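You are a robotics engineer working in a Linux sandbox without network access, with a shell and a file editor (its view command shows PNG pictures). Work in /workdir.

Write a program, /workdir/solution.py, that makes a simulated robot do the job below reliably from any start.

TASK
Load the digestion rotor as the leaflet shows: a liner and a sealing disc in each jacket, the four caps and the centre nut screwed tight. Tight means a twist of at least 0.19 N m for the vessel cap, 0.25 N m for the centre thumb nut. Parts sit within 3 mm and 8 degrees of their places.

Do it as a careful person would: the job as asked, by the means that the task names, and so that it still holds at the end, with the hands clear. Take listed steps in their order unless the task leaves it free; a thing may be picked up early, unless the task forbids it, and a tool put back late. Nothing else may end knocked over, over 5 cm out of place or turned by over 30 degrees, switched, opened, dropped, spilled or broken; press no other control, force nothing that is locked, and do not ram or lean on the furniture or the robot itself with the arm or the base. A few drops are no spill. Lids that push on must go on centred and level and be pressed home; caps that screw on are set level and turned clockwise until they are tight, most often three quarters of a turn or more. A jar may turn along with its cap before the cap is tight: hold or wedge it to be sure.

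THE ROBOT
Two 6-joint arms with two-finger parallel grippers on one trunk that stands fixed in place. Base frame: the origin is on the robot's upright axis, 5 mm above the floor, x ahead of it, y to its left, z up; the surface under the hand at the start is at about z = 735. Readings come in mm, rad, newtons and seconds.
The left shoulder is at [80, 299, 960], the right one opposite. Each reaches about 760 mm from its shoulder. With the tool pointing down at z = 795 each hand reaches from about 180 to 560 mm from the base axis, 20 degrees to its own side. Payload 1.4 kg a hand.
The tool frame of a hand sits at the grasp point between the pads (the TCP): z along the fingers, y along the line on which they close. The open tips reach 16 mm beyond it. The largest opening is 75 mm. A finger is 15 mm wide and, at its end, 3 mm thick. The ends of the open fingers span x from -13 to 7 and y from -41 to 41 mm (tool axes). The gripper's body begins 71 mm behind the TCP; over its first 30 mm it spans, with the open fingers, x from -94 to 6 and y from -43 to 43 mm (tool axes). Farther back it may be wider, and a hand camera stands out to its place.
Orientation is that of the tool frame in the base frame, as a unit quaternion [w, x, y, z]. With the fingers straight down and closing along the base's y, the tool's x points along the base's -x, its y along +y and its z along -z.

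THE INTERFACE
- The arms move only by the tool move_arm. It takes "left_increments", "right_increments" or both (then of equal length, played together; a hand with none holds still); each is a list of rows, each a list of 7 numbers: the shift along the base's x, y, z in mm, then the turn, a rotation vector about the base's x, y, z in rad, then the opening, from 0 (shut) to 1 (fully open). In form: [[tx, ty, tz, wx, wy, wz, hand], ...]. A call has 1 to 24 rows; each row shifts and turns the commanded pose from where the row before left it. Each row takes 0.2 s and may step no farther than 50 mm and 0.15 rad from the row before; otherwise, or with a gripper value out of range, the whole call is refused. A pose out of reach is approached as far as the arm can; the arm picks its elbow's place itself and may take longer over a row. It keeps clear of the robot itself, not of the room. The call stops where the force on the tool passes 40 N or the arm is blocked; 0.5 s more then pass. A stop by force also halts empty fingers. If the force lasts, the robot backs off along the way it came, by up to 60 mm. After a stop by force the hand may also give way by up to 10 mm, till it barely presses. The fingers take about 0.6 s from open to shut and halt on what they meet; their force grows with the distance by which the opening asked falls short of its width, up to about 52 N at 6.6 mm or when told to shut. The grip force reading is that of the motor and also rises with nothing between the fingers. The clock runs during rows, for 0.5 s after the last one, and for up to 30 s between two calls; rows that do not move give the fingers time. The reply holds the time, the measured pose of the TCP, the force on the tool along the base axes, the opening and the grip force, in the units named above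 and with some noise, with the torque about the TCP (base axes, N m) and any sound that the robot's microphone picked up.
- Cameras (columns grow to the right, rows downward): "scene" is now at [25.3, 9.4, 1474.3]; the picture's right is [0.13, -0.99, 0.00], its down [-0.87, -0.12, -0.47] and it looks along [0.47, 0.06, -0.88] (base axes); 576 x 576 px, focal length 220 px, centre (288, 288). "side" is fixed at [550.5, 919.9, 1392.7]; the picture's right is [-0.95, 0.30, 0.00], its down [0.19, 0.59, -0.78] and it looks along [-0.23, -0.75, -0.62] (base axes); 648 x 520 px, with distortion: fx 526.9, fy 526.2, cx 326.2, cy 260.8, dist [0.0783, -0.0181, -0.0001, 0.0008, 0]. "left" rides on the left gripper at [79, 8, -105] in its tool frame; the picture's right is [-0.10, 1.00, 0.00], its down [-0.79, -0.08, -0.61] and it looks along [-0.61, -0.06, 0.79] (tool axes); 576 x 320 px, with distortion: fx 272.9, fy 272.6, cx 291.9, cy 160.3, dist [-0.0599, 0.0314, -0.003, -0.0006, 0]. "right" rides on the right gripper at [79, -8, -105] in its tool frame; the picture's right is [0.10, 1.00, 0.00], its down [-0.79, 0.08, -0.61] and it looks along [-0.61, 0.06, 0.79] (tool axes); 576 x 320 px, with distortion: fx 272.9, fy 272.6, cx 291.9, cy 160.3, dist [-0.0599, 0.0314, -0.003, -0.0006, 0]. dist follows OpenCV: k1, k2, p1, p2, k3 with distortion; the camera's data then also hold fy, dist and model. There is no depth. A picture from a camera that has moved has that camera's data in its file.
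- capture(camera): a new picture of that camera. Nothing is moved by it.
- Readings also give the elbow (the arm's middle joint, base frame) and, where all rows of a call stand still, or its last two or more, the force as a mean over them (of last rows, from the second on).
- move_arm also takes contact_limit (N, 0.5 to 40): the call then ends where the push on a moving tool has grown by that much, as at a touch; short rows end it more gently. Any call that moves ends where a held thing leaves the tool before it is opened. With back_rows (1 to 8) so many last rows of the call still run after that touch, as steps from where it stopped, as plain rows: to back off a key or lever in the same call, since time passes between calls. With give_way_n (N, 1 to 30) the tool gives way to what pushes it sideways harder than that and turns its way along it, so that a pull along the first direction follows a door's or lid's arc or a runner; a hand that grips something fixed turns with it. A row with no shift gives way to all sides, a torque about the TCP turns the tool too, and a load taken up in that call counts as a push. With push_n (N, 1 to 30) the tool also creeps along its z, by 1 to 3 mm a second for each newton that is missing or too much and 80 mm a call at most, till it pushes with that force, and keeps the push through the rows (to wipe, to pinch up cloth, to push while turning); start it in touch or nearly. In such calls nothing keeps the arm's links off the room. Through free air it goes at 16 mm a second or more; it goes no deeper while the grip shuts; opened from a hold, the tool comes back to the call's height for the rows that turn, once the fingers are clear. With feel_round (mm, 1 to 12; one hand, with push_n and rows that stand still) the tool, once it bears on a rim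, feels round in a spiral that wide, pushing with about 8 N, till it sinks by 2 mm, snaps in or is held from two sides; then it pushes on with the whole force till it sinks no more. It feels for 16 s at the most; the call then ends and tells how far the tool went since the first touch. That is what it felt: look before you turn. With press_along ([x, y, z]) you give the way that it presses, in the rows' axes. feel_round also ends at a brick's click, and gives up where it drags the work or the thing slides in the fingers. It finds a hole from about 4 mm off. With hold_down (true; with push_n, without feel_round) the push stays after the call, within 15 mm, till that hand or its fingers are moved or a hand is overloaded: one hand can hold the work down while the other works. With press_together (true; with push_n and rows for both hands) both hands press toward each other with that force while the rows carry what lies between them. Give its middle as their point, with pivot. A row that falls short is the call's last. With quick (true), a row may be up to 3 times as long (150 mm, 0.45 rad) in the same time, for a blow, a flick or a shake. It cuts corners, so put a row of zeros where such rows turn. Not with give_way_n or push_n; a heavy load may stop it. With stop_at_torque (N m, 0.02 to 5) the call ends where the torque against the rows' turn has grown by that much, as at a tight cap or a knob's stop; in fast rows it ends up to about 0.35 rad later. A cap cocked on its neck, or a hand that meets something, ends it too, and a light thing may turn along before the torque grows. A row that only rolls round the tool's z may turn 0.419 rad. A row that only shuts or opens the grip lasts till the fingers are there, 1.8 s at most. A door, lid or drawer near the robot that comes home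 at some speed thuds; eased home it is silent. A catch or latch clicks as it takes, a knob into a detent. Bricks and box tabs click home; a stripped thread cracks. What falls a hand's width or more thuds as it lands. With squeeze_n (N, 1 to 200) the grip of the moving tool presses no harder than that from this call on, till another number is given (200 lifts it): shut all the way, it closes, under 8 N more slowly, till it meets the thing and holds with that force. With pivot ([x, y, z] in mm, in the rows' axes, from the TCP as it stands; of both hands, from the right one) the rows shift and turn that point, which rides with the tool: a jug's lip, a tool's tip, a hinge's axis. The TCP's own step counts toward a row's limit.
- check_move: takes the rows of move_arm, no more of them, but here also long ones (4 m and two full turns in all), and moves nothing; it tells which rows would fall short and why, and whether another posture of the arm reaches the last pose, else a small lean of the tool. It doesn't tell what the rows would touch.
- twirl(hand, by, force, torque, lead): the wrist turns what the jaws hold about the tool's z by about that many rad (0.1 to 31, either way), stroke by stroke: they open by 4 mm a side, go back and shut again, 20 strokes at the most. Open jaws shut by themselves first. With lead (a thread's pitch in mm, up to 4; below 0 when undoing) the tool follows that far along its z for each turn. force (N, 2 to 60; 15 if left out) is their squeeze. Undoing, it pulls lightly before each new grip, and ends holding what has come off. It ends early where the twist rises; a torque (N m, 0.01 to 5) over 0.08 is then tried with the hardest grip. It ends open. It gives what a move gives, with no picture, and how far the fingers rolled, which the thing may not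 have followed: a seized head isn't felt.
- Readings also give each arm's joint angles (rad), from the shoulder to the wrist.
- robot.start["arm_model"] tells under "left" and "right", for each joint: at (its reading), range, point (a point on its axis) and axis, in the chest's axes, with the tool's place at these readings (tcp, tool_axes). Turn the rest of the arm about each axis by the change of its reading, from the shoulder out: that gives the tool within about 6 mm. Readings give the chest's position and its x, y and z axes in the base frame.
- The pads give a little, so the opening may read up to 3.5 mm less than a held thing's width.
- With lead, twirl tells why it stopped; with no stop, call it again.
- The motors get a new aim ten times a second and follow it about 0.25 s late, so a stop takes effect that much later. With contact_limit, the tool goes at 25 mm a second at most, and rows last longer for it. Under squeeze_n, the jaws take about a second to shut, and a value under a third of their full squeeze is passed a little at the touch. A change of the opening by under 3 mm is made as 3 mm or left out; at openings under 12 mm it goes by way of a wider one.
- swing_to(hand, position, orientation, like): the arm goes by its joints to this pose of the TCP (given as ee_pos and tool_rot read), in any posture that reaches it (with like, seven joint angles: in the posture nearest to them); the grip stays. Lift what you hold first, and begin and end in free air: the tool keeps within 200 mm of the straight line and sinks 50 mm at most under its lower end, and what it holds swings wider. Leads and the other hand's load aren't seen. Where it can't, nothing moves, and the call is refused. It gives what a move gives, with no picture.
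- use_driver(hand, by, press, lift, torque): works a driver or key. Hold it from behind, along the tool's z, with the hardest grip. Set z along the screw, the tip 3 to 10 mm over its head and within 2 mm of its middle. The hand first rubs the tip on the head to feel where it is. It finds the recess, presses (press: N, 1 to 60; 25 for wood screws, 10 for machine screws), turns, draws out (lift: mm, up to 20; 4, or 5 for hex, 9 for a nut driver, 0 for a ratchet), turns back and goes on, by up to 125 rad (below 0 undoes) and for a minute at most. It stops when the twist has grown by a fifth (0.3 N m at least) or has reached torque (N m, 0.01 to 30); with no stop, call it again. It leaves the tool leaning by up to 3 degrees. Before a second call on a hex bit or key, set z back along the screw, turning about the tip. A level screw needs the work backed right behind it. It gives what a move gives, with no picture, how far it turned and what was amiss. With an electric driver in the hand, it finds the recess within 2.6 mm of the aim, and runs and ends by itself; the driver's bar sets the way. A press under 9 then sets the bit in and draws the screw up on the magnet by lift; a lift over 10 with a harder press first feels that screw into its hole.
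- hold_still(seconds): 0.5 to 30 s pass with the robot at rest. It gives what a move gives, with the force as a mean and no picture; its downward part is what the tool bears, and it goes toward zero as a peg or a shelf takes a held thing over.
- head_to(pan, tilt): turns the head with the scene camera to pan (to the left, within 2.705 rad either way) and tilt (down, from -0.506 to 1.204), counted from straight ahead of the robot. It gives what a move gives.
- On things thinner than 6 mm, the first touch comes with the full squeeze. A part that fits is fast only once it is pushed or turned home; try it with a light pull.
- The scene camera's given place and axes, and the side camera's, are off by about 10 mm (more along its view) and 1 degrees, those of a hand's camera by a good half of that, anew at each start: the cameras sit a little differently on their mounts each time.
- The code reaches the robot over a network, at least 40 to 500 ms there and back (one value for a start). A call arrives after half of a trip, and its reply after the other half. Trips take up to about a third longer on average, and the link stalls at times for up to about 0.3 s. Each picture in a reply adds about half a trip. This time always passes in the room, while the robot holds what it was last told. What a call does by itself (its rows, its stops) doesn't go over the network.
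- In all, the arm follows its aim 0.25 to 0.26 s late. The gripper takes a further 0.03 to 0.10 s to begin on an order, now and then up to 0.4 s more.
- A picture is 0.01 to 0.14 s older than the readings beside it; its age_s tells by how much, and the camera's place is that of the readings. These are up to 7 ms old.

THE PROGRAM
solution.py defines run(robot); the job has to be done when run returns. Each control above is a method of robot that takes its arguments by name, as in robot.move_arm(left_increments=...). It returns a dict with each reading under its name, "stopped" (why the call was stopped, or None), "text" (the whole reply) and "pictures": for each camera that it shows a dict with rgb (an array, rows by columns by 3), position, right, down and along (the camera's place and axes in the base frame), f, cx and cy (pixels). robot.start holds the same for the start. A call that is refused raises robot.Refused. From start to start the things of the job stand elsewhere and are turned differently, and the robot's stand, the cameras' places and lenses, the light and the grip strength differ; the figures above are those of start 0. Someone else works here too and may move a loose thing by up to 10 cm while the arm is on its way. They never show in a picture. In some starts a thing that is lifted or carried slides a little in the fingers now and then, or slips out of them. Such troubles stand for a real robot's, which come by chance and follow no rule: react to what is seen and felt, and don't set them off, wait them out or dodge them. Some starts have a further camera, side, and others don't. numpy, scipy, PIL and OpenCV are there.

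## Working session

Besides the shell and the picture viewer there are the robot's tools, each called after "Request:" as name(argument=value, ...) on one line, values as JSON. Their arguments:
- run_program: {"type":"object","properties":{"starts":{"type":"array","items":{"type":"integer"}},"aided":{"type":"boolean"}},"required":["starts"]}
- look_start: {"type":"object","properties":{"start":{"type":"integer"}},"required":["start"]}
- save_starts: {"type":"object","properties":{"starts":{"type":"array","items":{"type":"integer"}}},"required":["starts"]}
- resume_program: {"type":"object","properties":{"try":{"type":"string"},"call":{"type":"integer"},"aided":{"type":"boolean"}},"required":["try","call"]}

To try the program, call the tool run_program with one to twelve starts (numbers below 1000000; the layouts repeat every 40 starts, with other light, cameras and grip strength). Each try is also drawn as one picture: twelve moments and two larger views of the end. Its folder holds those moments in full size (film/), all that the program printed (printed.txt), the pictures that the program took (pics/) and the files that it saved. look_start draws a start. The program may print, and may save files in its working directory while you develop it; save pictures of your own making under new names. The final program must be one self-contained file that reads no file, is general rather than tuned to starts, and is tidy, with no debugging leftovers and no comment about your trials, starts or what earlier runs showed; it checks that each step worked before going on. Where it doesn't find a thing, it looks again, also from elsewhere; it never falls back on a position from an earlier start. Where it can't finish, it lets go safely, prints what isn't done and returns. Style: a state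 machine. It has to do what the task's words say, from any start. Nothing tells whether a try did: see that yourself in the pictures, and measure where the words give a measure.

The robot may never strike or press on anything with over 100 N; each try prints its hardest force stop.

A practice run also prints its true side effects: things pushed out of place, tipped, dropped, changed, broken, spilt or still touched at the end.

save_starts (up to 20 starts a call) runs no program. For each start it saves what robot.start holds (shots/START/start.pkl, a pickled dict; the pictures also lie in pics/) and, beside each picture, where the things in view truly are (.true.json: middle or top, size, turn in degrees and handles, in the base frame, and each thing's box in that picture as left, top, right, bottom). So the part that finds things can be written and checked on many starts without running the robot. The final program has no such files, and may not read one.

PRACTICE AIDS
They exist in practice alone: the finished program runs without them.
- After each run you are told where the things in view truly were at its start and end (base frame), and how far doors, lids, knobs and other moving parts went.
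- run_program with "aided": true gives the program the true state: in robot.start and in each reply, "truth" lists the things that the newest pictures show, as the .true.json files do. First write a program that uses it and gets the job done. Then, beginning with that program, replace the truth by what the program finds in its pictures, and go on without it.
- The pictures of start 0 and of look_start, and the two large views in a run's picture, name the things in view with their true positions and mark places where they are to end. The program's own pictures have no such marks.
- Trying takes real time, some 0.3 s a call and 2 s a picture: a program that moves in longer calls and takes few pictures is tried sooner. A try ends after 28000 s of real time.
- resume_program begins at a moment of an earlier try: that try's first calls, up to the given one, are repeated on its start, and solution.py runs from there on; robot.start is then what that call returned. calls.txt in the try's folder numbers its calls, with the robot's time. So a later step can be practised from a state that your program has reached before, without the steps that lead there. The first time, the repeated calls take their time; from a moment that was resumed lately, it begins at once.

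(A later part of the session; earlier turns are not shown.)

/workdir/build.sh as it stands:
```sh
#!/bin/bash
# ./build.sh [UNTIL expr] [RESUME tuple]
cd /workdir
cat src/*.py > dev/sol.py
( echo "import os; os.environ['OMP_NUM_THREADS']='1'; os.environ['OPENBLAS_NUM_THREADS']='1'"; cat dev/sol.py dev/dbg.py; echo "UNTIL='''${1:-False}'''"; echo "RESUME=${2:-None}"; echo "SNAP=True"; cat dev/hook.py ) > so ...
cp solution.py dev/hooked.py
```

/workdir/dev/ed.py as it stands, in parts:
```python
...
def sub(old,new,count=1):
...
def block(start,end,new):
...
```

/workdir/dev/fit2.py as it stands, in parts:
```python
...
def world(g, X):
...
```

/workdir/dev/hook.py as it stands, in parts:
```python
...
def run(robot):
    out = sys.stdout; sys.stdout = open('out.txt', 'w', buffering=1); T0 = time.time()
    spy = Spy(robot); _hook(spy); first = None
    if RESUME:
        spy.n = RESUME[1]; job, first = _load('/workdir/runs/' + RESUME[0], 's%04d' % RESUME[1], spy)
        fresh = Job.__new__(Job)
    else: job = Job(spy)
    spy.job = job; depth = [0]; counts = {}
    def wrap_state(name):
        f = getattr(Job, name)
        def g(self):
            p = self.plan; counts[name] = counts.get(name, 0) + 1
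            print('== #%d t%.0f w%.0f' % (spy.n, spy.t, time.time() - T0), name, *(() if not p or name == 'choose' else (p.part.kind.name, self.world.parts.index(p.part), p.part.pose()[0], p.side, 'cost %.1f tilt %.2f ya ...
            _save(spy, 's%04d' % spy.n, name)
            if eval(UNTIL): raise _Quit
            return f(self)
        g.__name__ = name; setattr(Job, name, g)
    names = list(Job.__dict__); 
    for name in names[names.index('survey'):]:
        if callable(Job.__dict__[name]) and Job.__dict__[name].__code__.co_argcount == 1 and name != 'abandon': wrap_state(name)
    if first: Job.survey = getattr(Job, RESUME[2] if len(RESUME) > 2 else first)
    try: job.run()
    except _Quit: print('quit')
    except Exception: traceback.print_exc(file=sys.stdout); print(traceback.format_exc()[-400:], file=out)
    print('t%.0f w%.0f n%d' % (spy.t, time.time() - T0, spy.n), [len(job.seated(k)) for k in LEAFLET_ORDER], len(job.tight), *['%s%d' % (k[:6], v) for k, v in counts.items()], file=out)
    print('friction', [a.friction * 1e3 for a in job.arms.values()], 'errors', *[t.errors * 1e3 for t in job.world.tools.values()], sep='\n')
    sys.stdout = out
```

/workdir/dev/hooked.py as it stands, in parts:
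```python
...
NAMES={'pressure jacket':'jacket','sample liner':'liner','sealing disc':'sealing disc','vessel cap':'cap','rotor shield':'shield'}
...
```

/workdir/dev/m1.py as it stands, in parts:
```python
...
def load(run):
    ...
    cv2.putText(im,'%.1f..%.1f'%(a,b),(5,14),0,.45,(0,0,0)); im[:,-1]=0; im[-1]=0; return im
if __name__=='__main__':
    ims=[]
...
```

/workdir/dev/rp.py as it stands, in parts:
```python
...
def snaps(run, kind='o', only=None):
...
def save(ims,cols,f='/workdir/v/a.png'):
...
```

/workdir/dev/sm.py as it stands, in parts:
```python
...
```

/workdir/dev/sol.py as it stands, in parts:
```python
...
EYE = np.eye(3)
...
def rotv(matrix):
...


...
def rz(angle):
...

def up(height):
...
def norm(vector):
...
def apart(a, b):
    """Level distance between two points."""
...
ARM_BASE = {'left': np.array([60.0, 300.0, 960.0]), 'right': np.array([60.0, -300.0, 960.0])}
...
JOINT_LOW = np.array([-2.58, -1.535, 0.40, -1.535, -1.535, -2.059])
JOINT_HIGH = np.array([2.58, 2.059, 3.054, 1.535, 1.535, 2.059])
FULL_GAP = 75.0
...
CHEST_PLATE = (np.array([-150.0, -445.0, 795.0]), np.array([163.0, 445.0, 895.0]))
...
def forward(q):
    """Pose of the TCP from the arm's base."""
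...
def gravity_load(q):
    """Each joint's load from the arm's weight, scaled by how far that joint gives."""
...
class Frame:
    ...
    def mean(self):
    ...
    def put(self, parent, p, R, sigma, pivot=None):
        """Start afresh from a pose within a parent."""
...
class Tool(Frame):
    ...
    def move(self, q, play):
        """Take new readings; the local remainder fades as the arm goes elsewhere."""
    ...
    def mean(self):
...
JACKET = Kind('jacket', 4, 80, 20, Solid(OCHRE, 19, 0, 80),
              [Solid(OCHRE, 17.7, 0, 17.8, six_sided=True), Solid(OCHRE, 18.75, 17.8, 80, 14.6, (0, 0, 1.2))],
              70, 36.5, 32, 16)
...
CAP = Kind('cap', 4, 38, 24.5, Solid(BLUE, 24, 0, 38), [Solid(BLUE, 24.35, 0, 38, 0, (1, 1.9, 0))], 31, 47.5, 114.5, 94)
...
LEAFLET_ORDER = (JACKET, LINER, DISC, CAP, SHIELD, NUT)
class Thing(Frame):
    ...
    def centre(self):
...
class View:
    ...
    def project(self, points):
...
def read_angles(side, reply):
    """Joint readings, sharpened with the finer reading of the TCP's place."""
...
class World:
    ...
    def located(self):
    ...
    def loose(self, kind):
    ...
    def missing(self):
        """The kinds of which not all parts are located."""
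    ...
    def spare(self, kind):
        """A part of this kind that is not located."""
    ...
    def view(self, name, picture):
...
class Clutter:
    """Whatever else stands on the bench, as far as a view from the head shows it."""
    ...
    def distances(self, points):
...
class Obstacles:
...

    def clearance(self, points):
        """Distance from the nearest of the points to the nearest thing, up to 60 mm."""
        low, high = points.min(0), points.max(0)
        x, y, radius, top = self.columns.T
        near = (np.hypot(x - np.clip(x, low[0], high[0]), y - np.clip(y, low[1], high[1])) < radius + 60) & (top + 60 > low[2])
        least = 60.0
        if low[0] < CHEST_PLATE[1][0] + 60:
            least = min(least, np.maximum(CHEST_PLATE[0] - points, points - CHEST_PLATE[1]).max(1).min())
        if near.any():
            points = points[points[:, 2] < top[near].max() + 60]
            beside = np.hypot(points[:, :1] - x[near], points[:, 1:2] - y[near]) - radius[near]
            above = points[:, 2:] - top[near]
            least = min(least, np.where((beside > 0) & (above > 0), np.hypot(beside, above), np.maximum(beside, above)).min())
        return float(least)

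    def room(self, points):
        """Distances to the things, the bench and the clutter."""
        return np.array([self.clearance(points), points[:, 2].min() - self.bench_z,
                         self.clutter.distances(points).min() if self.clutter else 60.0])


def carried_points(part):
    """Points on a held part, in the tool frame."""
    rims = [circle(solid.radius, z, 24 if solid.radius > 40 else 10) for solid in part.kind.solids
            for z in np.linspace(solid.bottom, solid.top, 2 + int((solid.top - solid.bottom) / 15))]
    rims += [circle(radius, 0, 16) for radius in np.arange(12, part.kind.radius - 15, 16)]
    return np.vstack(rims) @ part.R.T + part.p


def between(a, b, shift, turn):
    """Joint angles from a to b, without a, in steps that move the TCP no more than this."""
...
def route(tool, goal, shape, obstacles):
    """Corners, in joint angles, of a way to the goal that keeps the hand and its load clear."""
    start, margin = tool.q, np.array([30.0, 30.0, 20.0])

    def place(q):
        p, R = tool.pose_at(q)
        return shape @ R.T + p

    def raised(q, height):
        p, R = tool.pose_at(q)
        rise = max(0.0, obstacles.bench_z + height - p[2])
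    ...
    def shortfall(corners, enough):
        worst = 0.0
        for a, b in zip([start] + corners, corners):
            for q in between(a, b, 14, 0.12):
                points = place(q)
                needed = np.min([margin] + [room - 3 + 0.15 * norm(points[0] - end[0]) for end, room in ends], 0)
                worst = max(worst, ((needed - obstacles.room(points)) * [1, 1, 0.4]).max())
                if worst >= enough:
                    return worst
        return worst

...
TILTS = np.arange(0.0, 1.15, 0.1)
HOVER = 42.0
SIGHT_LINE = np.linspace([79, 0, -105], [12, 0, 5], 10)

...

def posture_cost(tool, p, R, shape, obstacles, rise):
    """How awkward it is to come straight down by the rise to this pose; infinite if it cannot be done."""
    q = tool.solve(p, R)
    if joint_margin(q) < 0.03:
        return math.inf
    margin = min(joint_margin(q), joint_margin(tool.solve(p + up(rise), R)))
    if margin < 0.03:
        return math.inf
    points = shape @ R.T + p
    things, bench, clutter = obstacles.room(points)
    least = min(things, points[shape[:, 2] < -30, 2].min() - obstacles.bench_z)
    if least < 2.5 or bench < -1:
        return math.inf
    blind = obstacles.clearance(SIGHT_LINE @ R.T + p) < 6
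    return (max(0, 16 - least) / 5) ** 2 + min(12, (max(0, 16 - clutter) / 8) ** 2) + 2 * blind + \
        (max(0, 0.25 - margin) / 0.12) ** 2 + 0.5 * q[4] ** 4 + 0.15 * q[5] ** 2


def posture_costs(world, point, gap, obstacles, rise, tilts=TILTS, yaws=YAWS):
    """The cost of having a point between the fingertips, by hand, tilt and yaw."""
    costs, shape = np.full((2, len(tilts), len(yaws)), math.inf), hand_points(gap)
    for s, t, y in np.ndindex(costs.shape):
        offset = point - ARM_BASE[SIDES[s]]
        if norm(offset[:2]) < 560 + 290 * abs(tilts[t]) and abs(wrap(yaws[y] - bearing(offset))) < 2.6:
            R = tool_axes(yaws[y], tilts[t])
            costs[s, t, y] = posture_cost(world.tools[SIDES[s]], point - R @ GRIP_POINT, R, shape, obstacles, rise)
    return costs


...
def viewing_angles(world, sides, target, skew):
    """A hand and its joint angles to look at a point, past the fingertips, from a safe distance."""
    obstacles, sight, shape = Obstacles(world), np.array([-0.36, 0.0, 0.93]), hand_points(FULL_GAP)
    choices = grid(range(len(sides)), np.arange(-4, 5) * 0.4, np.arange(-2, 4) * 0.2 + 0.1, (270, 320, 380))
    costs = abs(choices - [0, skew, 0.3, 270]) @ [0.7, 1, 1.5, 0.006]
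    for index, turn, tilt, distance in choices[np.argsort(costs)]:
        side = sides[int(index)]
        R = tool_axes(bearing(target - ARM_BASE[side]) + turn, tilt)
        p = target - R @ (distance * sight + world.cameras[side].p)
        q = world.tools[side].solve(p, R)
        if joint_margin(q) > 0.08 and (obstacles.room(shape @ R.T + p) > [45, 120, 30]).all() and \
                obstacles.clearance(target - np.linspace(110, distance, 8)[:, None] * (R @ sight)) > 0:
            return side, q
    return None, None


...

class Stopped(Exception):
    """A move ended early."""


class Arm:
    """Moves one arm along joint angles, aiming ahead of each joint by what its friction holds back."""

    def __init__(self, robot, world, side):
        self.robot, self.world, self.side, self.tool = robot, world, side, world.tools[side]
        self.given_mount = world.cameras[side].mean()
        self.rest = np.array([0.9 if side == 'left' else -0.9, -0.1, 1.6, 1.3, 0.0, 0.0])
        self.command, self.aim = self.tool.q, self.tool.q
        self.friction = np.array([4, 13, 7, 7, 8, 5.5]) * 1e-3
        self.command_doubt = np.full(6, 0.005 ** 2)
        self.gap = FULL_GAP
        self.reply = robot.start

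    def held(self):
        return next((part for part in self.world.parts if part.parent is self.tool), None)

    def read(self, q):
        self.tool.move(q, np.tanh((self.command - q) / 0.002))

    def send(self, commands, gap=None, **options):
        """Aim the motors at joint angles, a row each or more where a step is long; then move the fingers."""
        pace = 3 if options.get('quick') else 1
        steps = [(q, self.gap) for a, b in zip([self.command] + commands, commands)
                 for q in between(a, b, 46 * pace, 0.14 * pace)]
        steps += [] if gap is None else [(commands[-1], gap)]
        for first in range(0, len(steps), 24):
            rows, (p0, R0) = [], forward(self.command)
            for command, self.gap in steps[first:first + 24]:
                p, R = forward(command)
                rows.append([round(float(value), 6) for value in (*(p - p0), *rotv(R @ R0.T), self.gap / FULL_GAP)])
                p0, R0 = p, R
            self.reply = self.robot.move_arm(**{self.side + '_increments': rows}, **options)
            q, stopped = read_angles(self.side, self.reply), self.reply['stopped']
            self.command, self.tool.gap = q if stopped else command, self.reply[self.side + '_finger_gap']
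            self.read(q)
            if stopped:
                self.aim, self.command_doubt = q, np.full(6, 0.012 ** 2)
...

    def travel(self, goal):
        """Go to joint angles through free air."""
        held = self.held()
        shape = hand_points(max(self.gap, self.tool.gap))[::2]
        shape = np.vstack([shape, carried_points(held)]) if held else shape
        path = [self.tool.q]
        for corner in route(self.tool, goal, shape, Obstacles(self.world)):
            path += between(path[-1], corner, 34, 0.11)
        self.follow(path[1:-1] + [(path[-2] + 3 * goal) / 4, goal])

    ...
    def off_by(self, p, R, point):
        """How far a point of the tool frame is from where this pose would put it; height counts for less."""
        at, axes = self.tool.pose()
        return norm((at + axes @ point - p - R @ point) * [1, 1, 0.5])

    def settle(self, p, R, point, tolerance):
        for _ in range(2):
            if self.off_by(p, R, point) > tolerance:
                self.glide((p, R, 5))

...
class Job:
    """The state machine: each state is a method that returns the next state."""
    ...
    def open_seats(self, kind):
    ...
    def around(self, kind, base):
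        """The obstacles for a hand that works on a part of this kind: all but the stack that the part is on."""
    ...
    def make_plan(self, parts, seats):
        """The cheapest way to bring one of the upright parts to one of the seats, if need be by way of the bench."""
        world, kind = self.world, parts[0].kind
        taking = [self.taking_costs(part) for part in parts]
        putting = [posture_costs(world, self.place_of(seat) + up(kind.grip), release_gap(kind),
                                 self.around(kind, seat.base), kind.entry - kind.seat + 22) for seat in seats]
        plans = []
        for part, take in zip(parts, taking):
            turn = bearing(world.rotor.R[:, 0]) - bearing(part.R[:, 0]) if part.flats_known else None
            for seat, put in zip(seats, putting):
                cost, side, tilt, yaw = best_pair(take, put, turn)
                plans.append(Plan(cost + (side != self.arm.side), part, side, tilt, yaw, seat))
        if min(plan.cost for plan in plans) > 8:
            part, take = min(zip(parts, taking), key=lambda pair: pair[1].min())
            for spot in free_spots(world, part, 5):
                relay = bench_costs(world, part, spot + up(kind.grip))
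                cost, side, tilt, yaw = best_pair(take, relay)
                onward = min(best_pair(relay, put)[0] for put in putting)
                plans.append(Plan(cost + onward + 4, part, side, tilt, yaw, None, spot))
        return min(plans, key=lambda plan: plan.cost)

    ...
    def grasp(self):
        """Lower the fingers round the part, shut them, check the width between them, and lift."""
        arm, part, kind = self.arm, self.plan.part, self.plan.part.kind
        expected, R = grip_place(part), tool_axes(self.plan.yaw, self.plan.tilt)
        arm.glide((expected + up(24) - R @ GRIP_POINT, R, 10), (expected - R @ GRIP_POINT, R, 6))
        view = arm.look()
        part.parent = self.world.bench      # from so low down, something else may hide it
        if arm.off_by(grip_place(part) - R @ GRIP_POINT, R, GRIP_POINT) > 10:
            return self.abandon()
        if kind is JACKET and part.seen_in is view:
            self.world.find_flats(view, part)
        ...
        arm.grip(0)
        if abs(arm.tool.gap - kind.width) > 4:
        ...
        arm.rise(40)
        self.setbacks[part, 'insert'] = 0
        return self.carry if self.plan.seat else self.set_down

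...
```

```bash
cd /workdir && cat dev/rp.py; head -c 900 dev/coll.py; for s in 0 7 11 22; do echo "start $s"; grep "truth" runs/020_start$s/out.txt | awk 'NR%14==1' | tr -s ' ' | sed 's/ yaw.*//; s/ truth//; s/\[ /[/g' | head -9 | tr '\n' ';'; echo; done
```

```text
import os; os.environ['OMP_NUM_THREADS']='1'; os.environ['OPENBLAS_NUM_THREADS']='1'
import hooked as S, pickle, io, sys, glob
from hooked import *
from PIL import Image
def snaps(run, kind='o', only=None):
    folder=glob.glob('/workdir/runs/'+run)[0]
    class U(pickle.Unpickler):
        def persistent_load(s,k):
            if k=='robot': return None
            if k=='view': return 'old view'
            if k=='clutter':
                c=Clutter.__new__(Clutter); c.field=np.load(folder+'/clutter.npy',mmap_mode='r'); return c
            if k.startswith('kind:'): return next(x for x in LEAFLET_ORDER+(ROTOR,) if x.name==k[5:])
            return getattr(S,k[6:])
    with open(folder+'/snaps.pkl','rb') as f:
        while True:
            try: n,b=pickle.load(f)
            except EOFError: return
            if n[0] in kind and (only is None or int(n[1:]) in only):
                j,e=U(io.BytesIO(b)).load()
                if j.world.clutter: j.world.clutter.bench=j.world.bench
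                yield int(n[1:]),j,e
def save(ims,cols,f='/workdir/v/a.png'):
    h=max(i.shape[0] for i in ims); w=max(i.shape[1] for i in ims)
    ims=[np.pad(i,((0,h-i.shape[0]),(0,w-i.shape[1]),(0,0))) for i in ims]
    while len(ims)%cols: ims.append(0*ims[0])
    Image.fromarray(np.vstack([np.hstack(ims[i:i+cols]) for i in range(0,len(ims),cols)])).save(f)
def crop(W,v,t,sc=5,size=(90,150),gamma=.7):
    im=overlay(S,W,v,sc); c=v.project(t.centre())
    if v.camera.parent is not W.head: c=np.array([v.width,v.height])-1-c
    im=np.pad(im,((500,500),(500,500),(0,0))); x,y=(c*sc).astype(int)+500
    return (255*(im[y-size[1]*sc//2:y+size[1]*sc//2,x-size[0]*sc//2:x+size[0]*sc//2]/255)**gamma).astype(np.uint8)
from base import *
def grid(*ax):
    return np.stack(np.meshgrid(*ax, indexing='ij'), -1).reshape(-1, len(ax))
def box_points(lo, hi, step):
    P = grid(*[np.linspace(a, b, int(math.ceil((b - a) / step)) + 1) for a, b in zip(lo, hi)])
    return P[((P == lo) | (P == hi)).any(1)]
def finger_points():
    P = []
    for z in np.r_[np.linspace(16, -55, 14), -62, -70]:
        u = min(1, (16 - z) / 71); front, thick = -4 - 90 * u, 3 + 22 * u
        for x in np.linspace(front, 7, int((7 - front) / 6) + 2): P += [(x, 2 * u, z), (x, thick, z)]
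        for y in np.arange(2 * u + 5, thick - 1, 5): P += [(front, y, z), (7, y, z)]
    return np.array(P)
FINGER = finger_points()
BODY = np.vstack([box_points((-94, -43, -85), (6, 43, -66), 8), box_points((-88, -30, -200), (-14, 30, -85), 12), box_points((-14, -12, -116), (75, 12, -107), 9), box_points((72, -22, -132), (103, 22, -100), 11),
        start 0
 [598.0, 395.0, 775.0] [2.5 -0.4 0.7]; [471.0, 28.0, 811.0] [4.5 3.1 1. ]; [392.0, 34.0, 815.0] [4.6 2.7 -1.1]; [393.0, 32.0, 829.0] [6.4 2.7 -0.4]; [253.0, 107.0, 775.0] [5.4 2.3 -2. ]; [471.0, 23.0, 896.0] [4.1 3.9 -1.6]; [478.0, 104.0, 805.0] [4.4 3. -1.9]; [605.0, 32.0, 744.0] [3.8 3.8 -1.5]; [480.0, 99.0, 860.0] [5.9 0.1 -0.6];
start 7
 [408.0, 449.0, 781.0] [4.4 -2.5 2.1]; [462.0, -37.0, 820.0] [2.6 1.6 -0.4]; [384.0, -42.0, 797.0] [2.4 0.9 -1. ]; [325.0, 227.0, 781.0] [4.5 1.4 -1.8]; [459.0, -34.0, 875.0] [0.7 2.9 -1.5]; [384.0, -43.0, 811.0] [3.6 1.1 -3.4]; [460.0, -35.0, 860.0] [3.6 2.2 -2.6]; [383.0, -42.0, 895.0] [4.4 2.8 -3.5]; [456.0, 40.0, 899.0] [4.9 2.1 -3.6];
start 11
 [568.0, 305.0, 790.0] [-1.1 -1.6 3.7]; [529.0, -55.0, 806.0] [0.6 0.2 2.8]; [617.0, 9.0, 821.0] [-0.3 -0.8 1.1]; [530.0, -55.0, 820.0] [-0.7 0.4 2.6]; [356.0, 1.0, 786.0] [0.1 0.5 1.7]; [604.0, -69.0, 869.0] [-1.4 -1.2 2.2]; [617.0, 9.0, 869.0] [-1.7 2.6 1.2]; [529.0, -54.0, 857.0] [1.8 3.8 0.1]; [604.0, -68.0, 862.0] [2. 0.5 0.7];
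start 22
 [335.0, 69.0, 782.0] [4.7 2.2 6.1]; [395.0, -73.0, 816.0] [4.1 3. 5.1]; [473.0, -95.0, 820.0] [8.5 5.1 2.1]; [473.0, -94.0, 879.0] [8.5 6.2 -1. ]; [447.0, 101.0, 751.0] [5.1 4.3 -0.8]; [396.0, -71.0, 879.0] [8.7 5.2 -0.9];
```

```bash
cd /workdir/dev && python - <<'E'
import pickle,numpy as np
L=pickle.load(open('lay.pkl','rb'))
r=[]
for k,l in L.items():
    for t in l['T']:
        c=t['centre']
        if c[0]<235: r.append((c[0],c[1],k,t['name'][-6:],round(l['z'])))
r.sort(); print(*['%d,%d L%d %s z%d;'%x for x in r])
E
cd /workdir; grep -n "found\|GONE" runs/020_start22/out.txt | cut -c1-420 | head -5; tail -32 runs/020_start22/out.txt | head -14 | cut -c1-200
```

```text
181,271 L17 g disc z734; 183,-153 L21 g disc z740; 189,465 L14 jacket z748; 195,-20 L9 g disc z735; 197,-190 L37 g disc z745; 199,-224 L32 el cap z730; 200,332 L17 jacket z734; 202,247 L27 jacket z746; 205,430 L17  liner z734; 206,245 L5  liner z730; 207,-15 L0 g disc z735; 211,-254 L24 g disc z749; 215,-154 L16 g disc z734; 217,-294 L22 g disc z742; 217,-179 L27 g disc z746; 218,-157 L10 g disc z735; 218,491 L17 g disc z734; 222,285 L14 g disc z748; 225,461 L36  liner z747; 227,-207 L1 g disc z739; 227,200 L14 g disc z748; 227,212 L13 g disc z740; 227,255 L7 jacket z741; 228,206 L17 jacket z734; 229,417 L19 jacket z750; 230,-174 L7 g disc z741; 232,173 L24 jacket z749;
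5:      found shield[ 477. -286.    0.] s0.99 lean0 jacket[452. 206.   0.] s0.98 lean0 jacket[335.  73.   0.] s0.98 lean0 jacket[482. 440.  -0.] s0.91 lean0 jacket[641. 142.  -0.] s0.84 lean0 cap[ 244. -475.   -0.] s1.00 lean0 cap[ 274. -239.   -0.] s0.99 lean0 cap[ 328. -395.   -0.] s1.00 lean0 cap[ 584. -110.   -0.] s1.00 lean0 sealing disc[ 215. -295.   -0.] s1.00 lean0 sealing disc[312. -18.  -0.] s0.99 lean0 sea
20:      found missing [] cpu0.0
222:   #122 look right cpu0.4 bench 741.0 rotor [438.3 -51.1] -1.839 r68 j81 j93 j73 d63 l84 l60 !d[442.  97.] GONE d
231:      found sealing disc[441.  97.  -0.] s1.00 lean0 missing [] cpu0.1
      REL disc 0.5 0.7 1.0 0.4
     #267 move r n4 t437 p [390.8 -65.5 891. ] e [ 0.1 -0.4 -0.6] [-2  6 -8  9  3 -1] F [0 0 2] Tz -0.02 gap 31.3
   #268 look right cpu0.2 bench 743.9 rotor [437.7 -52.1] -1.843 r84 j88 j94 j82 c100 d87
      held [-1.9  0.3  0.8] lean 0.7 sup 0.87
      truth [398.0, -75.0, 862.0] [ 9.3  5.1 -1.5] yaw -69.0 3.5 tilt 0
      REL disc 0.9 0.1 0.4 0.4
== #268 t437 w504 insert sealing disc 10 [388.6 -80.1 854.5] right cost 1.0 tilt 0.40 yaw 0.65 
     #269 move r n7 t440 p [390.1 -62.7 877.5] e [0.2 1.  1.9] [ 1 -3 -2  1  2  0] F [0 0 4] Tz 0.08 gap 31.3
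     #270 move r n1 t441 p [390.4 -62.8 877.3] e [0.5 0.8 3.1] [-1 -5 -5  5  4  0] F [0 0 6] Tz 0.05 gap 31.3
== #270 t441 w510 release sealing disc 10 [389.6 -78.5 840.4] right cost 1.0 tilt 0.40 yaw 0.65 
     #271 move r n2 t442 p [390.5 -63.4 878. ] e [0.6 0.2 3.8] [-2 -7 -6  9  4  2] F [-1 -1  0] Tz -0.04 gap 41.2
     #272 move r n5 t444 p [392.5 -64.3 910.8] e [ 1.7 -0.6  1.9] [-4  0 -7  4  2  0] F [ 4  3 -2] Tz -0.12 gap 41.2
   #273 look right cpu0.3 bench 744.0 rotor [438.1 -52.5] -1.840 r76 j89 j87 j87 c100 !j[ 39. -39.]
      SEATED disc True -0.1 -0.6 0.3 lean 0.4 sup 0.96
```

```bash
cd /workdir/dev && cat > y1.py <<'E'
from rp import *
np.set_printoptions(precision=0,suppress=True,linewidth=200)
k=0
for n,j,e in snaps(sys.argv[1]):
    if e[0]!='scene': continue
    W=j.world; c=W.cameras['scene']
    errs=[]
    for t in e[4] or []:
        m=[p for p in W.located() if NAMES.get(t['name'])==p.kind.name and norm(p.centre()-t['centre'])<30]
        if m: errs.append(t['centre']-m[0].centre())
    errs=np.array(errs) if errs else np.zeros((1,3))
    k+=1
    if k%int(sys.argv[2])==0 or k<4: print(n,'cam',c.p,rotv(c.R)*1e3,'bases',*[np.r_[t.parent.p-ARM_BASE[s],rotv(t.parent.R)*1e3] for s,t in W.tools.items()],'err',errs.mean(0),errs.std(0))
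for t in W.tools.values(): print((t.errors*1e3).round(1).tolist()[:3])
E
python y1.py 020_start22 1 | tr -s ' ' | sed 's/\. / /g; s/\.\]/]/g; s/\[ /[/g'; python y1.py 020_start0 6 | tr -s ' '| sed 's/\. / /g; s/\.\]/]/g; s/\[ /[/g'
```

```text
3 cam [0 0 0] [0 0 0] bases [0 0 0 0 0 0] [0 0 0 0 0 0] err [0 0 0] [0 0 0]
16 cam [-1 1 -9] [-6 19 7] bases [-3 2 -2 7 -6 -0] [6 1 1 -3 -1 -1] err [6 3 3] [3 2 0]
19 cam [-2 2 -7] [-6 20 8] bases [-3 2 -1 9 -12 -0] [6 1 1 -3 -1 -1] err [5 3 4] [4 2 0]
44 cam [-1 2 -7] [-6 20 9] bases [-4 2 -1 10 -13 -0] [6 1 1 -3 -1 -1] err [5 3 4] [4 2 0]
74 cam [-1 1 -7] [-6 20 9] bases [-4 2 -1 4 -22 -0] [6 1 1 -3 -1 -1] err [5 3 4] [4 2 0]
93 cam [-2 2 -7] [-6 21 9] bases [-4 2 -1 5 -22 -0] [6 1 1 -3 -1 -1] err [6 3 4] [3 2 0]
123 cam [-2 2 -10] [-5 22 11] bases [-4 2 1 4 -21 -0] [7 0 -2 0 -7 -1] err [8 4 1] [4 2 0]
125 cam [-2 2 -10] [-5 22 11] bases [-4 2 2 4 -21 -0] [7 0 -2 -0 -7 -1] err [8 4 1] [4 2 0]
126 cam [-2 2 -11] [-5 22 11] bases [-4 2 2 4 -21 -0] [7 0 -2 -0 -7 -1] err [7 4 1] [4 2 0]
146 cam [-2 2 -12] [-5 22 12] bases [-5 2 3 4 -21 -0] [8 1 -3 -2 -16 -1] err [9 5 -0] [4 2 0]
168 cam [-2 2 -13] [-5 22 12] bases [-5 2 3 4 -21 -0] [8 1 -4 -1 -16 -1] err [9 5 -1] [4 2 0]
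195 cam [-1 1 -12] [-5 21 11] bases [-4 2 3 4 -21 -0] [7 1 -4 -2 -15 -1] err [8 5 -1] [3 2 0]
213 cam [-1 1 -12] [-5 21 11] bases [-4 2 3 4 -21 -0] [7 1 -4 -2 -15 -1] err [9 5 -1] [2 1 0]
236 cam [-1 2 -13] [-4 21 10] bases [-4 2 3 4 -21 -0] [7 1 -3 -2 -15 -1] err [8 5 -1] [2 2 0]
253 cam [-1 2 -12] [-3 21 10] bases [-4 2 3 3 -21 -0] [7 1 -3 -2 -15 -1] err [9 5 -1] [2 1 0]
274 cam [-1 3 -13] [-3 22 12] bases [-4 2 3 3 -21 -1] [8 1 -4 -3 -19 -1] err [10 6 -2] [3 2 0]
[[-8.1, 8.8, 8.4, -13.4, -31.8, -69.2], [0.0, 0.8, -0.2, 2.2, 4.6, 0.0], [-1.5, -0.7, -0.2, -0.2, -0.1, -0.7]]
[[-15.6, 12.1, -12.3, 87.2, 3.1, 56.1], [0.0, 0.5, 0.9, 5.8, 5.2, 0.0], [-1.5, -1.2, -0.9, -1.0, -0.5, -0.2]]
3 cam [0 0 0] [0 0 0] bases [0 0 0 0 0 0] [0 0 0 0 0 0] err [0 0 0] [0 0 0]
16 cam [-6 -0 -25] [3 -16 10] bases [4 -2 -0 0 -1 -0] [-0 -2 -0 -1 -2 -0] err [3 1 4] [2 2 0]
29 cam [-3 1 -29] [5 -19 7] bases [5 -1 -1 2 -7 -0] [-0 -2 1 -1 -3 -0] err [4 2 1] [1 2 0]
102 cam [-3 1 -29] [5 -20 7] bases [5 -1 -1 3 -7 -0] [-0 -2 1 -1 -3 -0] err [5 2 0] [1 2 0]
297 cam [-3 0 -31] [5 -19 9] bases [6 -1 -0 3 -8 -0] [0 -2 -1 -0 -6 -0] err [5 3 -2] [1 1 0]
420 cam [-4 1 -31] [6 -18 10] bases [6 -1 -0 3 -8 -1] [0 -3 -1 2 -6 0] err [1 6 -2] [3 1 0]
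674 cam [-5 1 -31] [6 -17 10] bases [6 -1 0 2 -7 -1] [0 -3 -1 -2 -7 0] err [6 3 -3] [1 1 1]
693 cam [-5 0 -31] [6 -17 10] bases [7 -1 0 2 -7 -0] [1 -3 -1 -2 -7 0] err [5 3 -3] [0 0 1]
[[-10.5, 2.4, -8.9, 57.2, 11.8, -25.4], [0.0, 0.6, 0.2, 1.6, 4.7, 0.0], [-2.3, -1.4, -0.1, -0.3, -1.2, -1.1]]
[[1.4, -9.9, -3.7, 37.2, -18.2, -12.2], [0.0, 1.1, 0.2, 2.0, 1.1, 0.0], [-2.0, -0.9, -0.1, -0.5, -0.9, -1.0]]
```

```bash
cd /workdir/dev && grep -l "lay.pkl" *.py; ls -t *.py | head -30 | tr '\n' ' '; for f in $(grep -l "lay.pkl" *.py | xargs grep -l make_plan); do echo "--- $f"; cat $f; done
```

```text
t3.py
t5.py
u7.py
y1.py m3.py m2.py m1.py x1.py hooked.py sol.py hook.py sm.py w1.py ed.py dbg.py u8.py u7.py u6.py u5.py u4.py u3.py u2.py u1.py t6.py t8.py t7.py rp.py t5.py t4.py t3.py t2.py t1.py g3.py 
```

```bash
cd /workdir/dev && cat t5.py; echo ------; cat t3.py; cat dbg.py | head -8; ls ../shots | wc -l; python -c "
import pickle; L=pickle.load(open('lay.pkl','rb')); l=L[0]; print({k:v for k,v in l.items() if k!='T'}, l['T'][0])"
```

```text
import os; os.environ['OMP_NUM_THREADS']='1'
from sol import *
import pickle
from coll import clearance
LAY=pickle.load(open('lay.pkl','rb'))
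TILTS=np.arange(-0.1,1.21,0.1); PH=np.arange(0,360,5)
TAB={}
for name,h,gap,nb in (('j',16+72,44,(19,96)),('l',37+68,42,(19,106)),('d',100+14.5,40,(19,114.5)),('c',86.5+32,55,(24,125))):
    T=np.zeros((len(TILTS),len(PH)))
    for i,t in enumerate(TILTS):
        P=(hand_points(gap)-GRIP_POINT)@tool_axes(0,t).T+up(h)
        for j,ph in enumerate(PH):
            c=rz(math.radians(ph)); cyl=np.array([[*(c@[55,0,0])[:2],10,125],[*(c@[55,0,0])[:2],4.4,163]]+[[*(c@v)[:2],*nb] for v in ([55,55,0],[55,-55,0],[110,0,0])])
            T[i,j]=clearance(P,cyl)
    TAB[name]=(h,T)
    if name in 'jc':
        print(name,'     ',*['%3d'%p for p in PH[:37:2]])
        for i,t in enumerate(TILTS): print('  %5.1f'%t,*['%3d'%v for v in T[i,:37:2]])
for k,L in LAY.items():
    row=[]
    for s in SOCKETS:
        S=L['rotor']+rz(L['yaw'])@s+up(L['z']); b=bearing(-rz(L['yaw'])@s); txt=''
        for name,(h,T) in TAB.items():
            if name in 'd': continue
            best=-99; stroke=0
            for side in SIDES:
                for i,t in enumerate(TILTS):
                    ok=np.zeros(len(PH),bool)
                    for j,ph in enumerate(PH):
                        if T[i,j]<-3: continue
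                        R=tool_axes(b-math.radians(ph),t)
                        ok[j]=all(joint_margin(inverse(S+up(z)-R@GRIP_POINT-ARM_BASE[side],R))>0.06 for z in (h,{'j':150,'l':178,'c':160}[name]))
                    if ok.any(): best=max(best,T[i][ok].max())
                    g=np.tile(ok&(T[i]>3),2); n=0
                    for v in g: n=n+1 if v else 0; stroke=max(stroke,n)
            txt+='%3d'%best+(':%3d'%(5*stroke) if name=='c' else '')
        row.append(txt)
    print('%2d'%k,'%4d %4d'%tuple(L['rotor'][:2]),' |'.join(row))
------
import os; os.environ['OMP_NUM_THREADS']='1'
import sol as S; from sol import *
import pickle, sys, json, glob, time
from dbg import *
np.set_printoptions(precision=0,suppress=True,linewidth=200)
LAY={}
for k in range(40):
    d=pickle.load(open(f'../shots/{k}/start.pkl','rb')); T=[]
    for f in glob.glob(f'../shots/{k}/pics/*.true.json'):
        for t in json.load(open(f))['things']:
            if all(t['centre']!=u['centre'] for u in T): T.append(t)
    W=World(d)
    for n in ('scene','right','left'): v=W.observe(n,d['pictures'][n])
    out=[];E=[]
    for p in W.loose():
        c=[np.array(t['centre'])-p.centre() for t in T if NAMES.get(t['name'])==p.kind.name]
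        e=min(c,key=norm) if c else np.full(3,99)
        if norm(e)<25: E.append(e)
        if p.support<.8 or (norm(e)>25 and p.kind not in (CAP,NUT)): out.append('%s%d:%d'%(p.kind.name.split()[-1][0],100*p.support,norm(e)))
    e=np.median(E,0)
    print(k,e,'rotor',W.rotor.p[:2],'%.2f %.2f'%(bearing(W.rotor.R[:,0])%PI,W.rotor.support),len(W.mounts_known),''.join(p.kind.name.split()[-1][0] for p in W.wanted()),*out)
    LAY[k]=dict(z=T[0]['foot_top_z'][0],rotor=W.rotor.p+e*[1,1,0],yaw=bearing(W.rotor.R[:,0]),T=T,found=[(p.kind.name,p.p+e*[1,1,0],p.support) for p in W.loose()])
pickle.dump(LAY,open('lay.pkl','wb'))
"""drawing helpers (development only)"""
import numpy as np, cv2
def overlay(S, W, view, sc=2):
    im=cv2.resize(np.clip(view.rgb,0,255).astype(np.uint8),None,fx=sc,fy=sc,interpolation=cv2.INTER_CUBIC)
    scene=W.located(); labels=[]
    hand=view.camera.parent is not W.head
    outs=[S.Outline.of_thing(view,t,scene) for t in scene if (t.centre()-view.eye)@view.axes[:,2]>20]
    if hand: outs.append(S.Outline.of_fingers(view,view.camera.parent))
45
{'z': 735.0, 'rotor': array([ 4.35526808e+02,  6.74919582e+01, -4.58242534e-12]), 'yaw': 1.4861836772779107, 'found': [('jacket', array([4.09875249e+02, 3.37032720e+02, 8.75104748e-06]), 0.9742820201984168), ('jacket', array([ 6.77260038e+02,  1.00421067e+02, -3.14732690e-03]), 0.9782608695652174), ('jacket', array([ 4.44995221e+02,  4.81937221e+02, -1.27444157e-03]), 0.9904184207099931), ('jacket', array([6.76723810e+02, 1.00688458e+02, 1.60122002e-03]), 0.9439097643623071), ('liner', array([3.16502354e+02, 3.94452144e+02, 3.97486545e-03]), 1.0), ('liner', array([ 3.70794201e+02,  4.92048469e+02, -5.29698831e-03]), 1.0), ('liner', array([ 4.51210598e+02,  2.62917549e+02, -1.29115323e-02]), 0.9537556476585457),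 ('liner', array([2.55726455e+02, 2.09069691e+02, 1.98097894e-04]), 1.0), ('sealing disc', array([ 3.69366249e+02,  1.99138000e+02, -7.18961552e-02]), 1.0), ('sealing disc', array([2.98114012e+02, 8.40442978e+00, 2.29708208e-02]), 0.9601893212091271), ('sealing disc', array([ 2.06727163e+02, -1.59566342e+01,  1.28205418e-04]), 1.0), ('cap', array([ 2.55034223e+02, -8.61335562e+01, -3.12082922e-03]), 0.9999250749473263), ('cap', array([ 4.66878205e+02, -3.39057665e+02, -1.28159766e-03]), 1.0), ('shield', array([ 4.26276967e+02, -1.61043451e+02,  2.05862858e-03]), 0.9581141711640468), ('centre nut', array([ 3.59602563e+02, -2.92719915e+02, -1.81297359e-02]), 0.8624541622281412)]} {'name': 'pressure jacket', 'centre': [410.0, 337.0, 775.0], 'size': [38.0, 40.0, 80.0], 'yaw': -40.0, 'tilt': 0, 'foot_top_z': [735.0, 815.0], 'box': [285, 305, 311, 356]}
```

```bash
cd /workdir && python dev/sm.py '020_start7' | cut -c1-500; for f in runs/0*/out.txt; do grep -H -B3 "A move did not go through" $f | grep -i -B3 "left the\|slip\|leaves\|no longer\|dropp" | cut -c1-210 | tr -s ' '; done | head -40
```

```text
020_start7  survey SEARCH13 J J J64:gc <stopped in row 5 (left hand): the held thing left the tool; the>[REC72] SEARCH75 J SEARCH107 J113:g[down] J127:g[down] J L L L L D D D D300:g D C328:gcairS(18.79) C393:gcairS(19.02)(T z-2.0 l0.1) C485:gcair(T z2.3 l3.8)S(22.31) C597:gc <stopped in row 5 (right hand): the held thing left the tool; th>[REC606] SEARCH609 C613:gcaiaiaiaiacaiacaiacai[down] C689:gcaiaiaiaiaiaiai[down] C759:gcaiaiaiaiaiaiai[down] C824:gca(HT)ia(HT)ia(HT)iaiaiaiai[down] C886:gca(H
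runs/019_start7/out.txt- #161 move l n2 t245 p [315.3 432.2 824.1] e [-0.4 -0.4 1.3] [ 1 -7 1 5 -2 1] F [2 0 0] Tz -0.03 gap 31.9
runs/019_start7/out.txt- #162 move l n5 t248 p [317.4 433.5 870.9] e [1.9 1.2 6.4] [ 1 -19 -6 7 0 0] F [ 0 0 -1] Tz 0.0 gap 0.0
runs/019_start7/out.txt- | stopped in row 5 (left hand): the held thing left the tool; the commanded pose is now the measured one
runs/019_start7/out.txt:A move did not go through: stopped in row 5 (left hand): the held thing left the tool; the commanded pose is now the measured one
runs/020_start7/out.txt- #72 move l n24 t124 p [ 579.9 151.6 1033.2] e [204. 209.8 149.3] [ 670 -416 293 -743 -618 -1956] F [-1 0 0] Tz 0.02 gap 0.0
runs/020_start7/out.txt- | heard: thud
runs/020_start7/out.txt- | stopped in row 5 (left hand): the held thing left the tool; the commanded pose is now the measured one
runs/020_start7/out.txt:A move did not go through: stopped in row 5 (left hand): the held thing left the tool; the commanded pose is now the measured one
--
runs/020_start7/out.txt- #606 move r n17 t1036 p [624. -66.2 972.2] e [ 247.7 -110.2 36.1] [-505 408 -737 -65 375 834] F [4 2 2] Tz -0.01 gap 0.0
runs/020_start7/out.txt- | heard: thud
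runs/020_start7/out.txt- | stopped in row 5 (right hand): the held thing left the tool; the commanded pose is now the measured one
runs/020_start7/out.txt:A move did not go through: stopped in row 5 (right hand): the held thing left the tool; the commanded pose is now the measured one
```

```bash
cd /workdir/dev && python - <<'E'
from ed import *
block('class Stopped(Exception):','    def travel(self, goal):','''class Stopped(Exception):
    """A move ended early."""


def friction(q):
    """How far each joint comes to rest behind its aim."""
    return ([3.5, 5.5, 4.7, 5.8, 4.6, 3.3] + abs(gravity_load(q)) * [0, .85, .6, .3, .5, 0]) * 1e-3


class Arm:
    """Moves one arm along joint angles, aiming ahead of each joint by what its friction holds back."""

    def __init__(self, robot, world, side):
        self.robot, self.world, self.side, self.tool = robot, world, side, world.tools[side]
        self.given_mount = world.cameras[side].mean()
        self.rest = np.array([0.9 if side == 'left' else -0.9, -0.1, 1.6, 1.3, 0.0, 0.0])
        self.aim, self.command, self.sent = self.tool.q, self.tool.q, forward(self.tool.q)
        self.bias, self.bias_doubt = up(2), 4.0     # added to each place sent, and its variance
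        self.gap = FULL_GAP

    def held(self):
        return next((part for part in self.world.parts if part.parent is self.tool), None)

    def read(self, q):
        self.tool.move(q, np.tanh((self.command - q) / 0.002))

    def send(self, commands, gap=None, **options):
        """Aim the motors at joint angles, a row each or more where a step is long; then move the fingers."""
        pace, commands = 3 if options.get('quick') else 1, list(np.clip(commands, JOINT_LOW, JOINT_HIGH))
        steps = [(q, self.gap) for a, b in zip([self.command] + commands, commands)
                 for q in between(a, b, 40 * pace, 0.135 * pace)]
        steps += [] if gap is None else [(commands[-1], gap)]
        for first in range(0, len(steps), 24):
            rows, (p0, R0) = [], self.sent
            for command, self.gap in steps[first:first + 24]:
                p, R = forward(command)
                row = (*(p + self.bias - p0), *rotv(R @ R0.T), self.gap / FULL_GAP)
                rows.append([round(float(value), 6) for value in row])
                p0, R0 = p + self.bias, R
            reply = self.robot.move_arm(**{self.side + '_increments': rows}, **options)
            q = read_angles(self.side, reply)
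            stopped = reply['stopped'] or 'out of reach' in reply['text'] and 'a row fell short'
            self.command, self.sent = (q, forward(q)) if stopped else (command, (p0, R0))
            self.tool.gap = reply[self.side + '_finger_gap']
            self.read(q)
            if stopped:
                self.aim, self.bias_doubt = q, self.bias_doubt + 2.0
                raise Stopped(stopped)

    def follow(self, path, free=True, **options):
        """Go through the joint angles. In free air, learn from where the tool comes to rest."""
        path = np.array(path)
        self.aim = path[-1]
        path = np.where(abs(path - self.tool.q).max(0) < 0.002, self.tool.q, path)
        commands, heading, last = [], np.zeros(6), self.tool.q
        for q in path:
            moved = abs(q - last) > 0.0015
            heading, last = np.where(moved, np.sign(q - last), heading), np.where(moved, q, last)
            commands.append(q + friction(q) * heading)
        speed = abs(np.diff([self.tool.q, *path], axis=0)[-2:]).max()
        self.send(commands, **options)
        if free:
            error = forward(self.aim)[0] - forward(self.tool.q)[0]
            if norm(error) > 20:
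                raise Stopped('the arm is held back')
            gain = self.bias_doubt / (self.bias_doubt + 1.5 + (30 * speed) ** 2)
            self.bias = np.clip(self.bias + gain * np.clip(error, -4, 4), -8, 8)
            self.bias_doubt = (1 - gain) * self.bias_doubt + 0.1

''')
sub("* [1, 1, 0.5])","* [1, 1, 0.7])")
sub('''    def settle(self, p, R, point, tolerance):
        for _ in range(2):
            if self.off_by(p, R, point) > tolerance:
''','''    def settle(self, p, R, point, tolerance):
        for allowed in tolerance * np.array([1, 1, 1.4, 1.8]):
            if self.off_by(p, R, point) > allowed:
''')
# plate
block('    def clearance(self, points):','def carried_points','''    def clearance(self, points):
        """Distance from the nearest of the points to the nearest thing, up to 60 mm."""
        low, high = points.min(0), points.max(0)
        x, y, radius, top = self.columns.T
        near = (np.hypot(x - np.clip(x, low[0], high[0]), y - np.clip(y, low[1], high[1])) < radius + 60) & (top + 60 > low[2])
        if not near.any():
            return 60.0
        points = points[points[:, 2] < top[near].max() + 60]
        beside = np.hypot(points[:, :1] - x[near], points[:, 1:2] - y[near]) - radius[near]
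        above = points[:, 2:] - top[near]
        return min(60.0, np.where((beside > 0) & (above > 0), np.hypot(beside, above), np.maximum(beside, above)).min())

    def room(self, points):
        """Distances to the things, the chest plate, the bench and the clutter."""
        return np.array([self.clearance(points), np.maximum(CHEST_PLATE[0] - points, points - CHEST_PLATE[1]).max(1).min(),
                         points[:, 2].min() - self.bench_z, self.clutter.distances(points).min() if self.clutter else 60.0])


''')
sub("np.array([30.0, 30.0, 20.0])","np.array([30.0, 30.0, 30.0, 20.0])")
sub("* [1, 1, 0.4]).max())","* [1, 1, 1, 0.4]).max())")
block("    things, bench, clutter = obstacles.room(points)","def posture_costs",'''    things, plate, bench, clutter = obstacles.room(points)
    least = min(things, points[shape[:, 2] < -30, 2].min() - obstacles.bench_z)
    if least < 2.5 or plate < -10 or bench < -1:
        return math.inf
    blind = obstacles.room(SIGHT_LINE @ R.T + p)[:2].min() < 6
    return lack(least, 16, 5) + lack(plate, 16, 5) + min(12, lack(clutter, 16, 8)) + 2 * blind + \\
        lack(margin, 0.25, 0.12) + lack(q[2], 1.0, 0.35) + 0.5 * q[4] ** 4 + 0.15 * q[5] ** 2


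''')
sub("def posture_cost(tool,",'''def lack(value, wanted, scale):
    return (np.maximum(0, wanted - value) / scale) ** 2


def posture_cost(tool,''')
sub("> [45, 120, 30]).all()","> [45, 45, 120, 30]).all()")
sub("obstacles.clearance(target - np.linspace(110, distance, 8)[:, None] * (R @ sight)) > 0","obstacles.room(target - np.linspace(110, distance, 8)[:, None] * (R @ sight))[:2].min() > 0")
sub('''self.around(kind, seat.base), kind.entry - kind.seat + 22) for seat in seats]
''','''self.around(kind, seat.base), kind.entry - kind.seat + 22) + LOW_VIEW for seat in seats]
''')
sub("HOVER = 42.0\n","LOW_VIEW = (np.maximum(0, TILTS[:, None] - 0.6) / 0.1) ** 2     # cost of a tilt at which the camera hardly sees a seat\nHOVER = 42.0\n")
sub("if min(plan.cost for plan in plans) > 8:","if min(plan.cost for plan in plans) > 6:")
sub('''        self.setbacks[part, 'insert'] = 0
''','''        self.setbacks[part, 'insert'] = self.setbacks[part, 'align'] = 0
''')
E
sed -i "s/        for a in j.arms.values(): a.reply = .*/        pass/; s/print('friction', \[a.friction \* 1e3 for a in job.arms.values()\]/print('bias', [a.bias for a in job.arms.values()]/" hook.py
cat > p1.py <<'E'
import os; os.environ['OMP_NUM_THREADS']='1'; os.environ['OPENBLAS_NUM_THREADS']='1'
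from sol import *
from dbg import NAMES
import pickle,sys,types,time
LAY=pickle.load(open('lay.pkl','rb')); K={k.name:k for k in LEAFLET_ORDER}
def build(k,dx=0):
    L=LAY[k]; d=pickle.load(open(f'../shots/{k}/start.pkl','rb'))
    j=Job(types.SimpleNamespace(start=d)); W=j.world; W.bench.p=up(L['z']); sh=np.array([dx,0,0])
    W.rotor.put(W.bench,L['rotor']+sh,rz(L['yaw']),np.zeros(6))
    for t in L['T']:
        if t['name'] in NAMES and NAMES[t['name']] in K:
            p=W.spare(K[NAMES[t['name']]]); p.put(W.bench,np.array(t['centre'])*[1,1,0]+sh,rz(math.radians(t['yaw'] or 0)),np.zeros(6)); p.flats_known=p.kind is JACKET
    for n,p,s in L['found']:
        if K[n] in W.missing() and s>.75 and all(apart(p,o.p)>30 for o in W.located()): W.spare(K[n]).put(W.bench,p+sh,EYE,np.zeros(6))
    W.clutter=Clutter.__new__(Clutter); W.clutter.bench=W.bench; W.clutter.field=np.full(Clutter.SHAPE,60.)
    return j
if __name__=='__main__':
  for k in eval(sys.argv[2]):
    j=build(k,float(sys.argv[1])); W=j.world; out=[]; t0=time.time()
    for kind in LEAFLET_ORDER:
        for _ in range(9):
            parts=W.loose(kind)
            if not parts: break
            pl=j.make_plan(parts,j.open_seats(kind)); c=kind.name.split()[-1][0]
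            if pl.cost>7 or not pl.seat: out.append('%s%s%.0f(%d,%d t%.1f)'%(c,'' if pl.seat else '>',pl.cost,*pl.part.p[:2],pl.tilt))
            j.arm=j.arms[pl.side]
            if pl.seat or pl.cost==math.inf: s=pl.seat or j.open_seats(kind)[0]; pl.part.put(s.base,s.foot-up(7.5*(kind is CAP)),EYE,np.zeros(6))
            else: pl.part.put(W.bench,pl.spot*[1,1,0],EYE,np.zeros(6))
    print(k,'%d,%d'%tuple(W.rotor.p[:2]),*out,flush=True)
E
cd .. && ./build.sh && cd dev && (python p1.py -8 "range(0,20)" > /tmp/a.txt & python p1.py -8 "range(20,40)" > /tmp/b.txt; wait; cat /tmp/a.txt /tmp/b.txt)
```

```text
0 427,67 d>22(199,-15 t0.9)
1 449,-74
2 476,-71 j>5(694,322 t0.7)
3 475,137 c>15(704,10 t1.0)
4 435,0 n>38(194,-242 t0.9)
5 431,35
6 423,-50
7 411,-1
8 537,-53 j>9(535,415 t0.4) l>6(485,209 t0.4) dinf(710,-20 t0.0) s8(736,-241 t0.8)
9 409,15 d>39(187,-20 t0.9)
10 417,46 d>9(210,-157 t0.8)
11 565,-25 j9(560,305 t0.8) l>8(722,55 t1.1) d15(745,197 t0.9) c>10(732,-210 t0.9)
12 473,92
13 448,113
14 428,158 d10(214,285 t0.0)
15 497,87 j>5(628,397 t0.5) l>6(658,114 t0.7) c>5(666,-22 t0.9) c>7(735,-136 t0.9)
16 447,-34 d>7(207,-154 t0.8)
17 407,147 dinf(173,271 t0.0) n>18(201,54 t0.8)
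18 450,116
19 460,126 c>4(643,-265 t0.5)
20 471,17 l>5(675,408 t0.7)
21 381,-15 d>41(175,-153 t0.9)
22 436,-47 j>4(629,135 t0.6) d18(209,-294 t0.4)
23 528,159 j>6(641,574 t0.8) c>5(653,-53 t0.8) c>4(529,-213 t0.4)
24 419,17 d>21(203,-254 t0.9)
25 513,39 l>6(657,88 t0.7)
26 471,96 c>5(678,-18 t0.9)
27 421,7 d>10(209,-179 t0.8)
28 495,-30 j>5(622,3 t0.7) l>6(653,345 t0.6)
29 429,54 d10(230,397 t0.1)
30 441,143
31 471,155 c>4(611,-327 t0.4)
32 437,-88 j>4(653,208 t0.6) c>24(191,-224 t1.0) ninf(847,164 t0.0)
33 518,-34 j>6(447,246 t0.4) l>6(518,317 t0.4)
34 492,-65 j>6(682,115 t0.8) d>7(662,-6 t0.8)
35 500,-120 j>4(630,123 t0.6) l>4(675,216 t0.7)
36 487,219 cinf(761,-43 t0.0)
37 416,-52 d>25(189,-190 t0.9)
38 518,253 c>4(597,-149 t0.4) c>5(729,-186 t0.9)
39 442,-121 j>4(624,95 t0.6)
```

```bash
cd /workdir/dev && cat u2.py u5.py; python - <<'E'
from rp import *
ims=[]
for n,j,e in snaps('020_start7',only=(599,601,616,618,1203,1205)):
    W=j.world; v=W.view(e[0],e[1]); c=v.project(j.plan.part.centre()).astype(int)
    im=np.pad(v.raw,((100,100),(100,100),(0,0)))[c[1]+30:c[1]+170,c[0]+30:c[0]+170][::-1,::-1]
    ims.append(cv2.resize(im,None,fx=1.5,fy=1.5))
save(ims,6)
E
```

```text
from rp import *
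def raw(j,name,pic,t,sc=5,size=(110,170),gamma=.7):
    v=j.world.view(name,pic); c=v.project(t.centre())
    im=cv2.resize(np.clip(v.rgb,0,255).astype(np.uint8),None,fx=sc,fy=sc,interpolation=cv2.INTER_CUBIC)[::-1,::-1]
    c=np.array([v.width,v.height])-1-c
    im=np.pad(im,((600,600),(600,600),(0,0))); x,y=(c*sc).astype(int)+600
    return (255*(im[y-size[1]*sc//2:y+size[1]*sc//2,x-size[0]*sc//2:x+size[0]*sc//2]/255)**gamma).astype(np.uint8)
if __name__=='__main__':
    ims=[]
    size=eval(sys.argv[1]); sc=int(sys.argv[2]); cols=int(sys.argv[3])
    for a in sys.argv[4:]:
        run,ns=a.split(':')
        for n,j,(name,pic,_,k,truth) in snaps(run,only=[int(x) for x in ns.split(',')]):
            ims.append(raw(j,name,pic,j.plan.part,sc,size))
    save(ims,cols)
from rp import *
ims=[]
size=eval(sys.argv[1]); sc=int(sys.argv[2]); cols=int(sys.argv[3])
for a in sys.argv[4:]:
    run,ns=a.split(':')
    for n,j,(name,pic,a_,k,truth) in snaps(run,only=[int(x) for x in ns.split(',')]):
        W=j.world; v=W.observe(name,pic,*a_,**k); t=j.plan.part
        ims.append(crop(W,v,t,sc,size) if size else overlay(S,W,v,sc))
        c=[u for u in truth or [] if NAMES.get(u['name'])==t.kind.name and norm(u['centre']-t.centre())<130]
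        print(n,t.kind.name,'%.2f'%t.support,t.centre(),np.degrees(lean(t.pose()[1])).round(1),np.degrees(bearing(t.pose()[1][:,0])).round(1),[(u['centre'],u['yaw'],u['tilt']) for u in c])
save(ims,cols)
```

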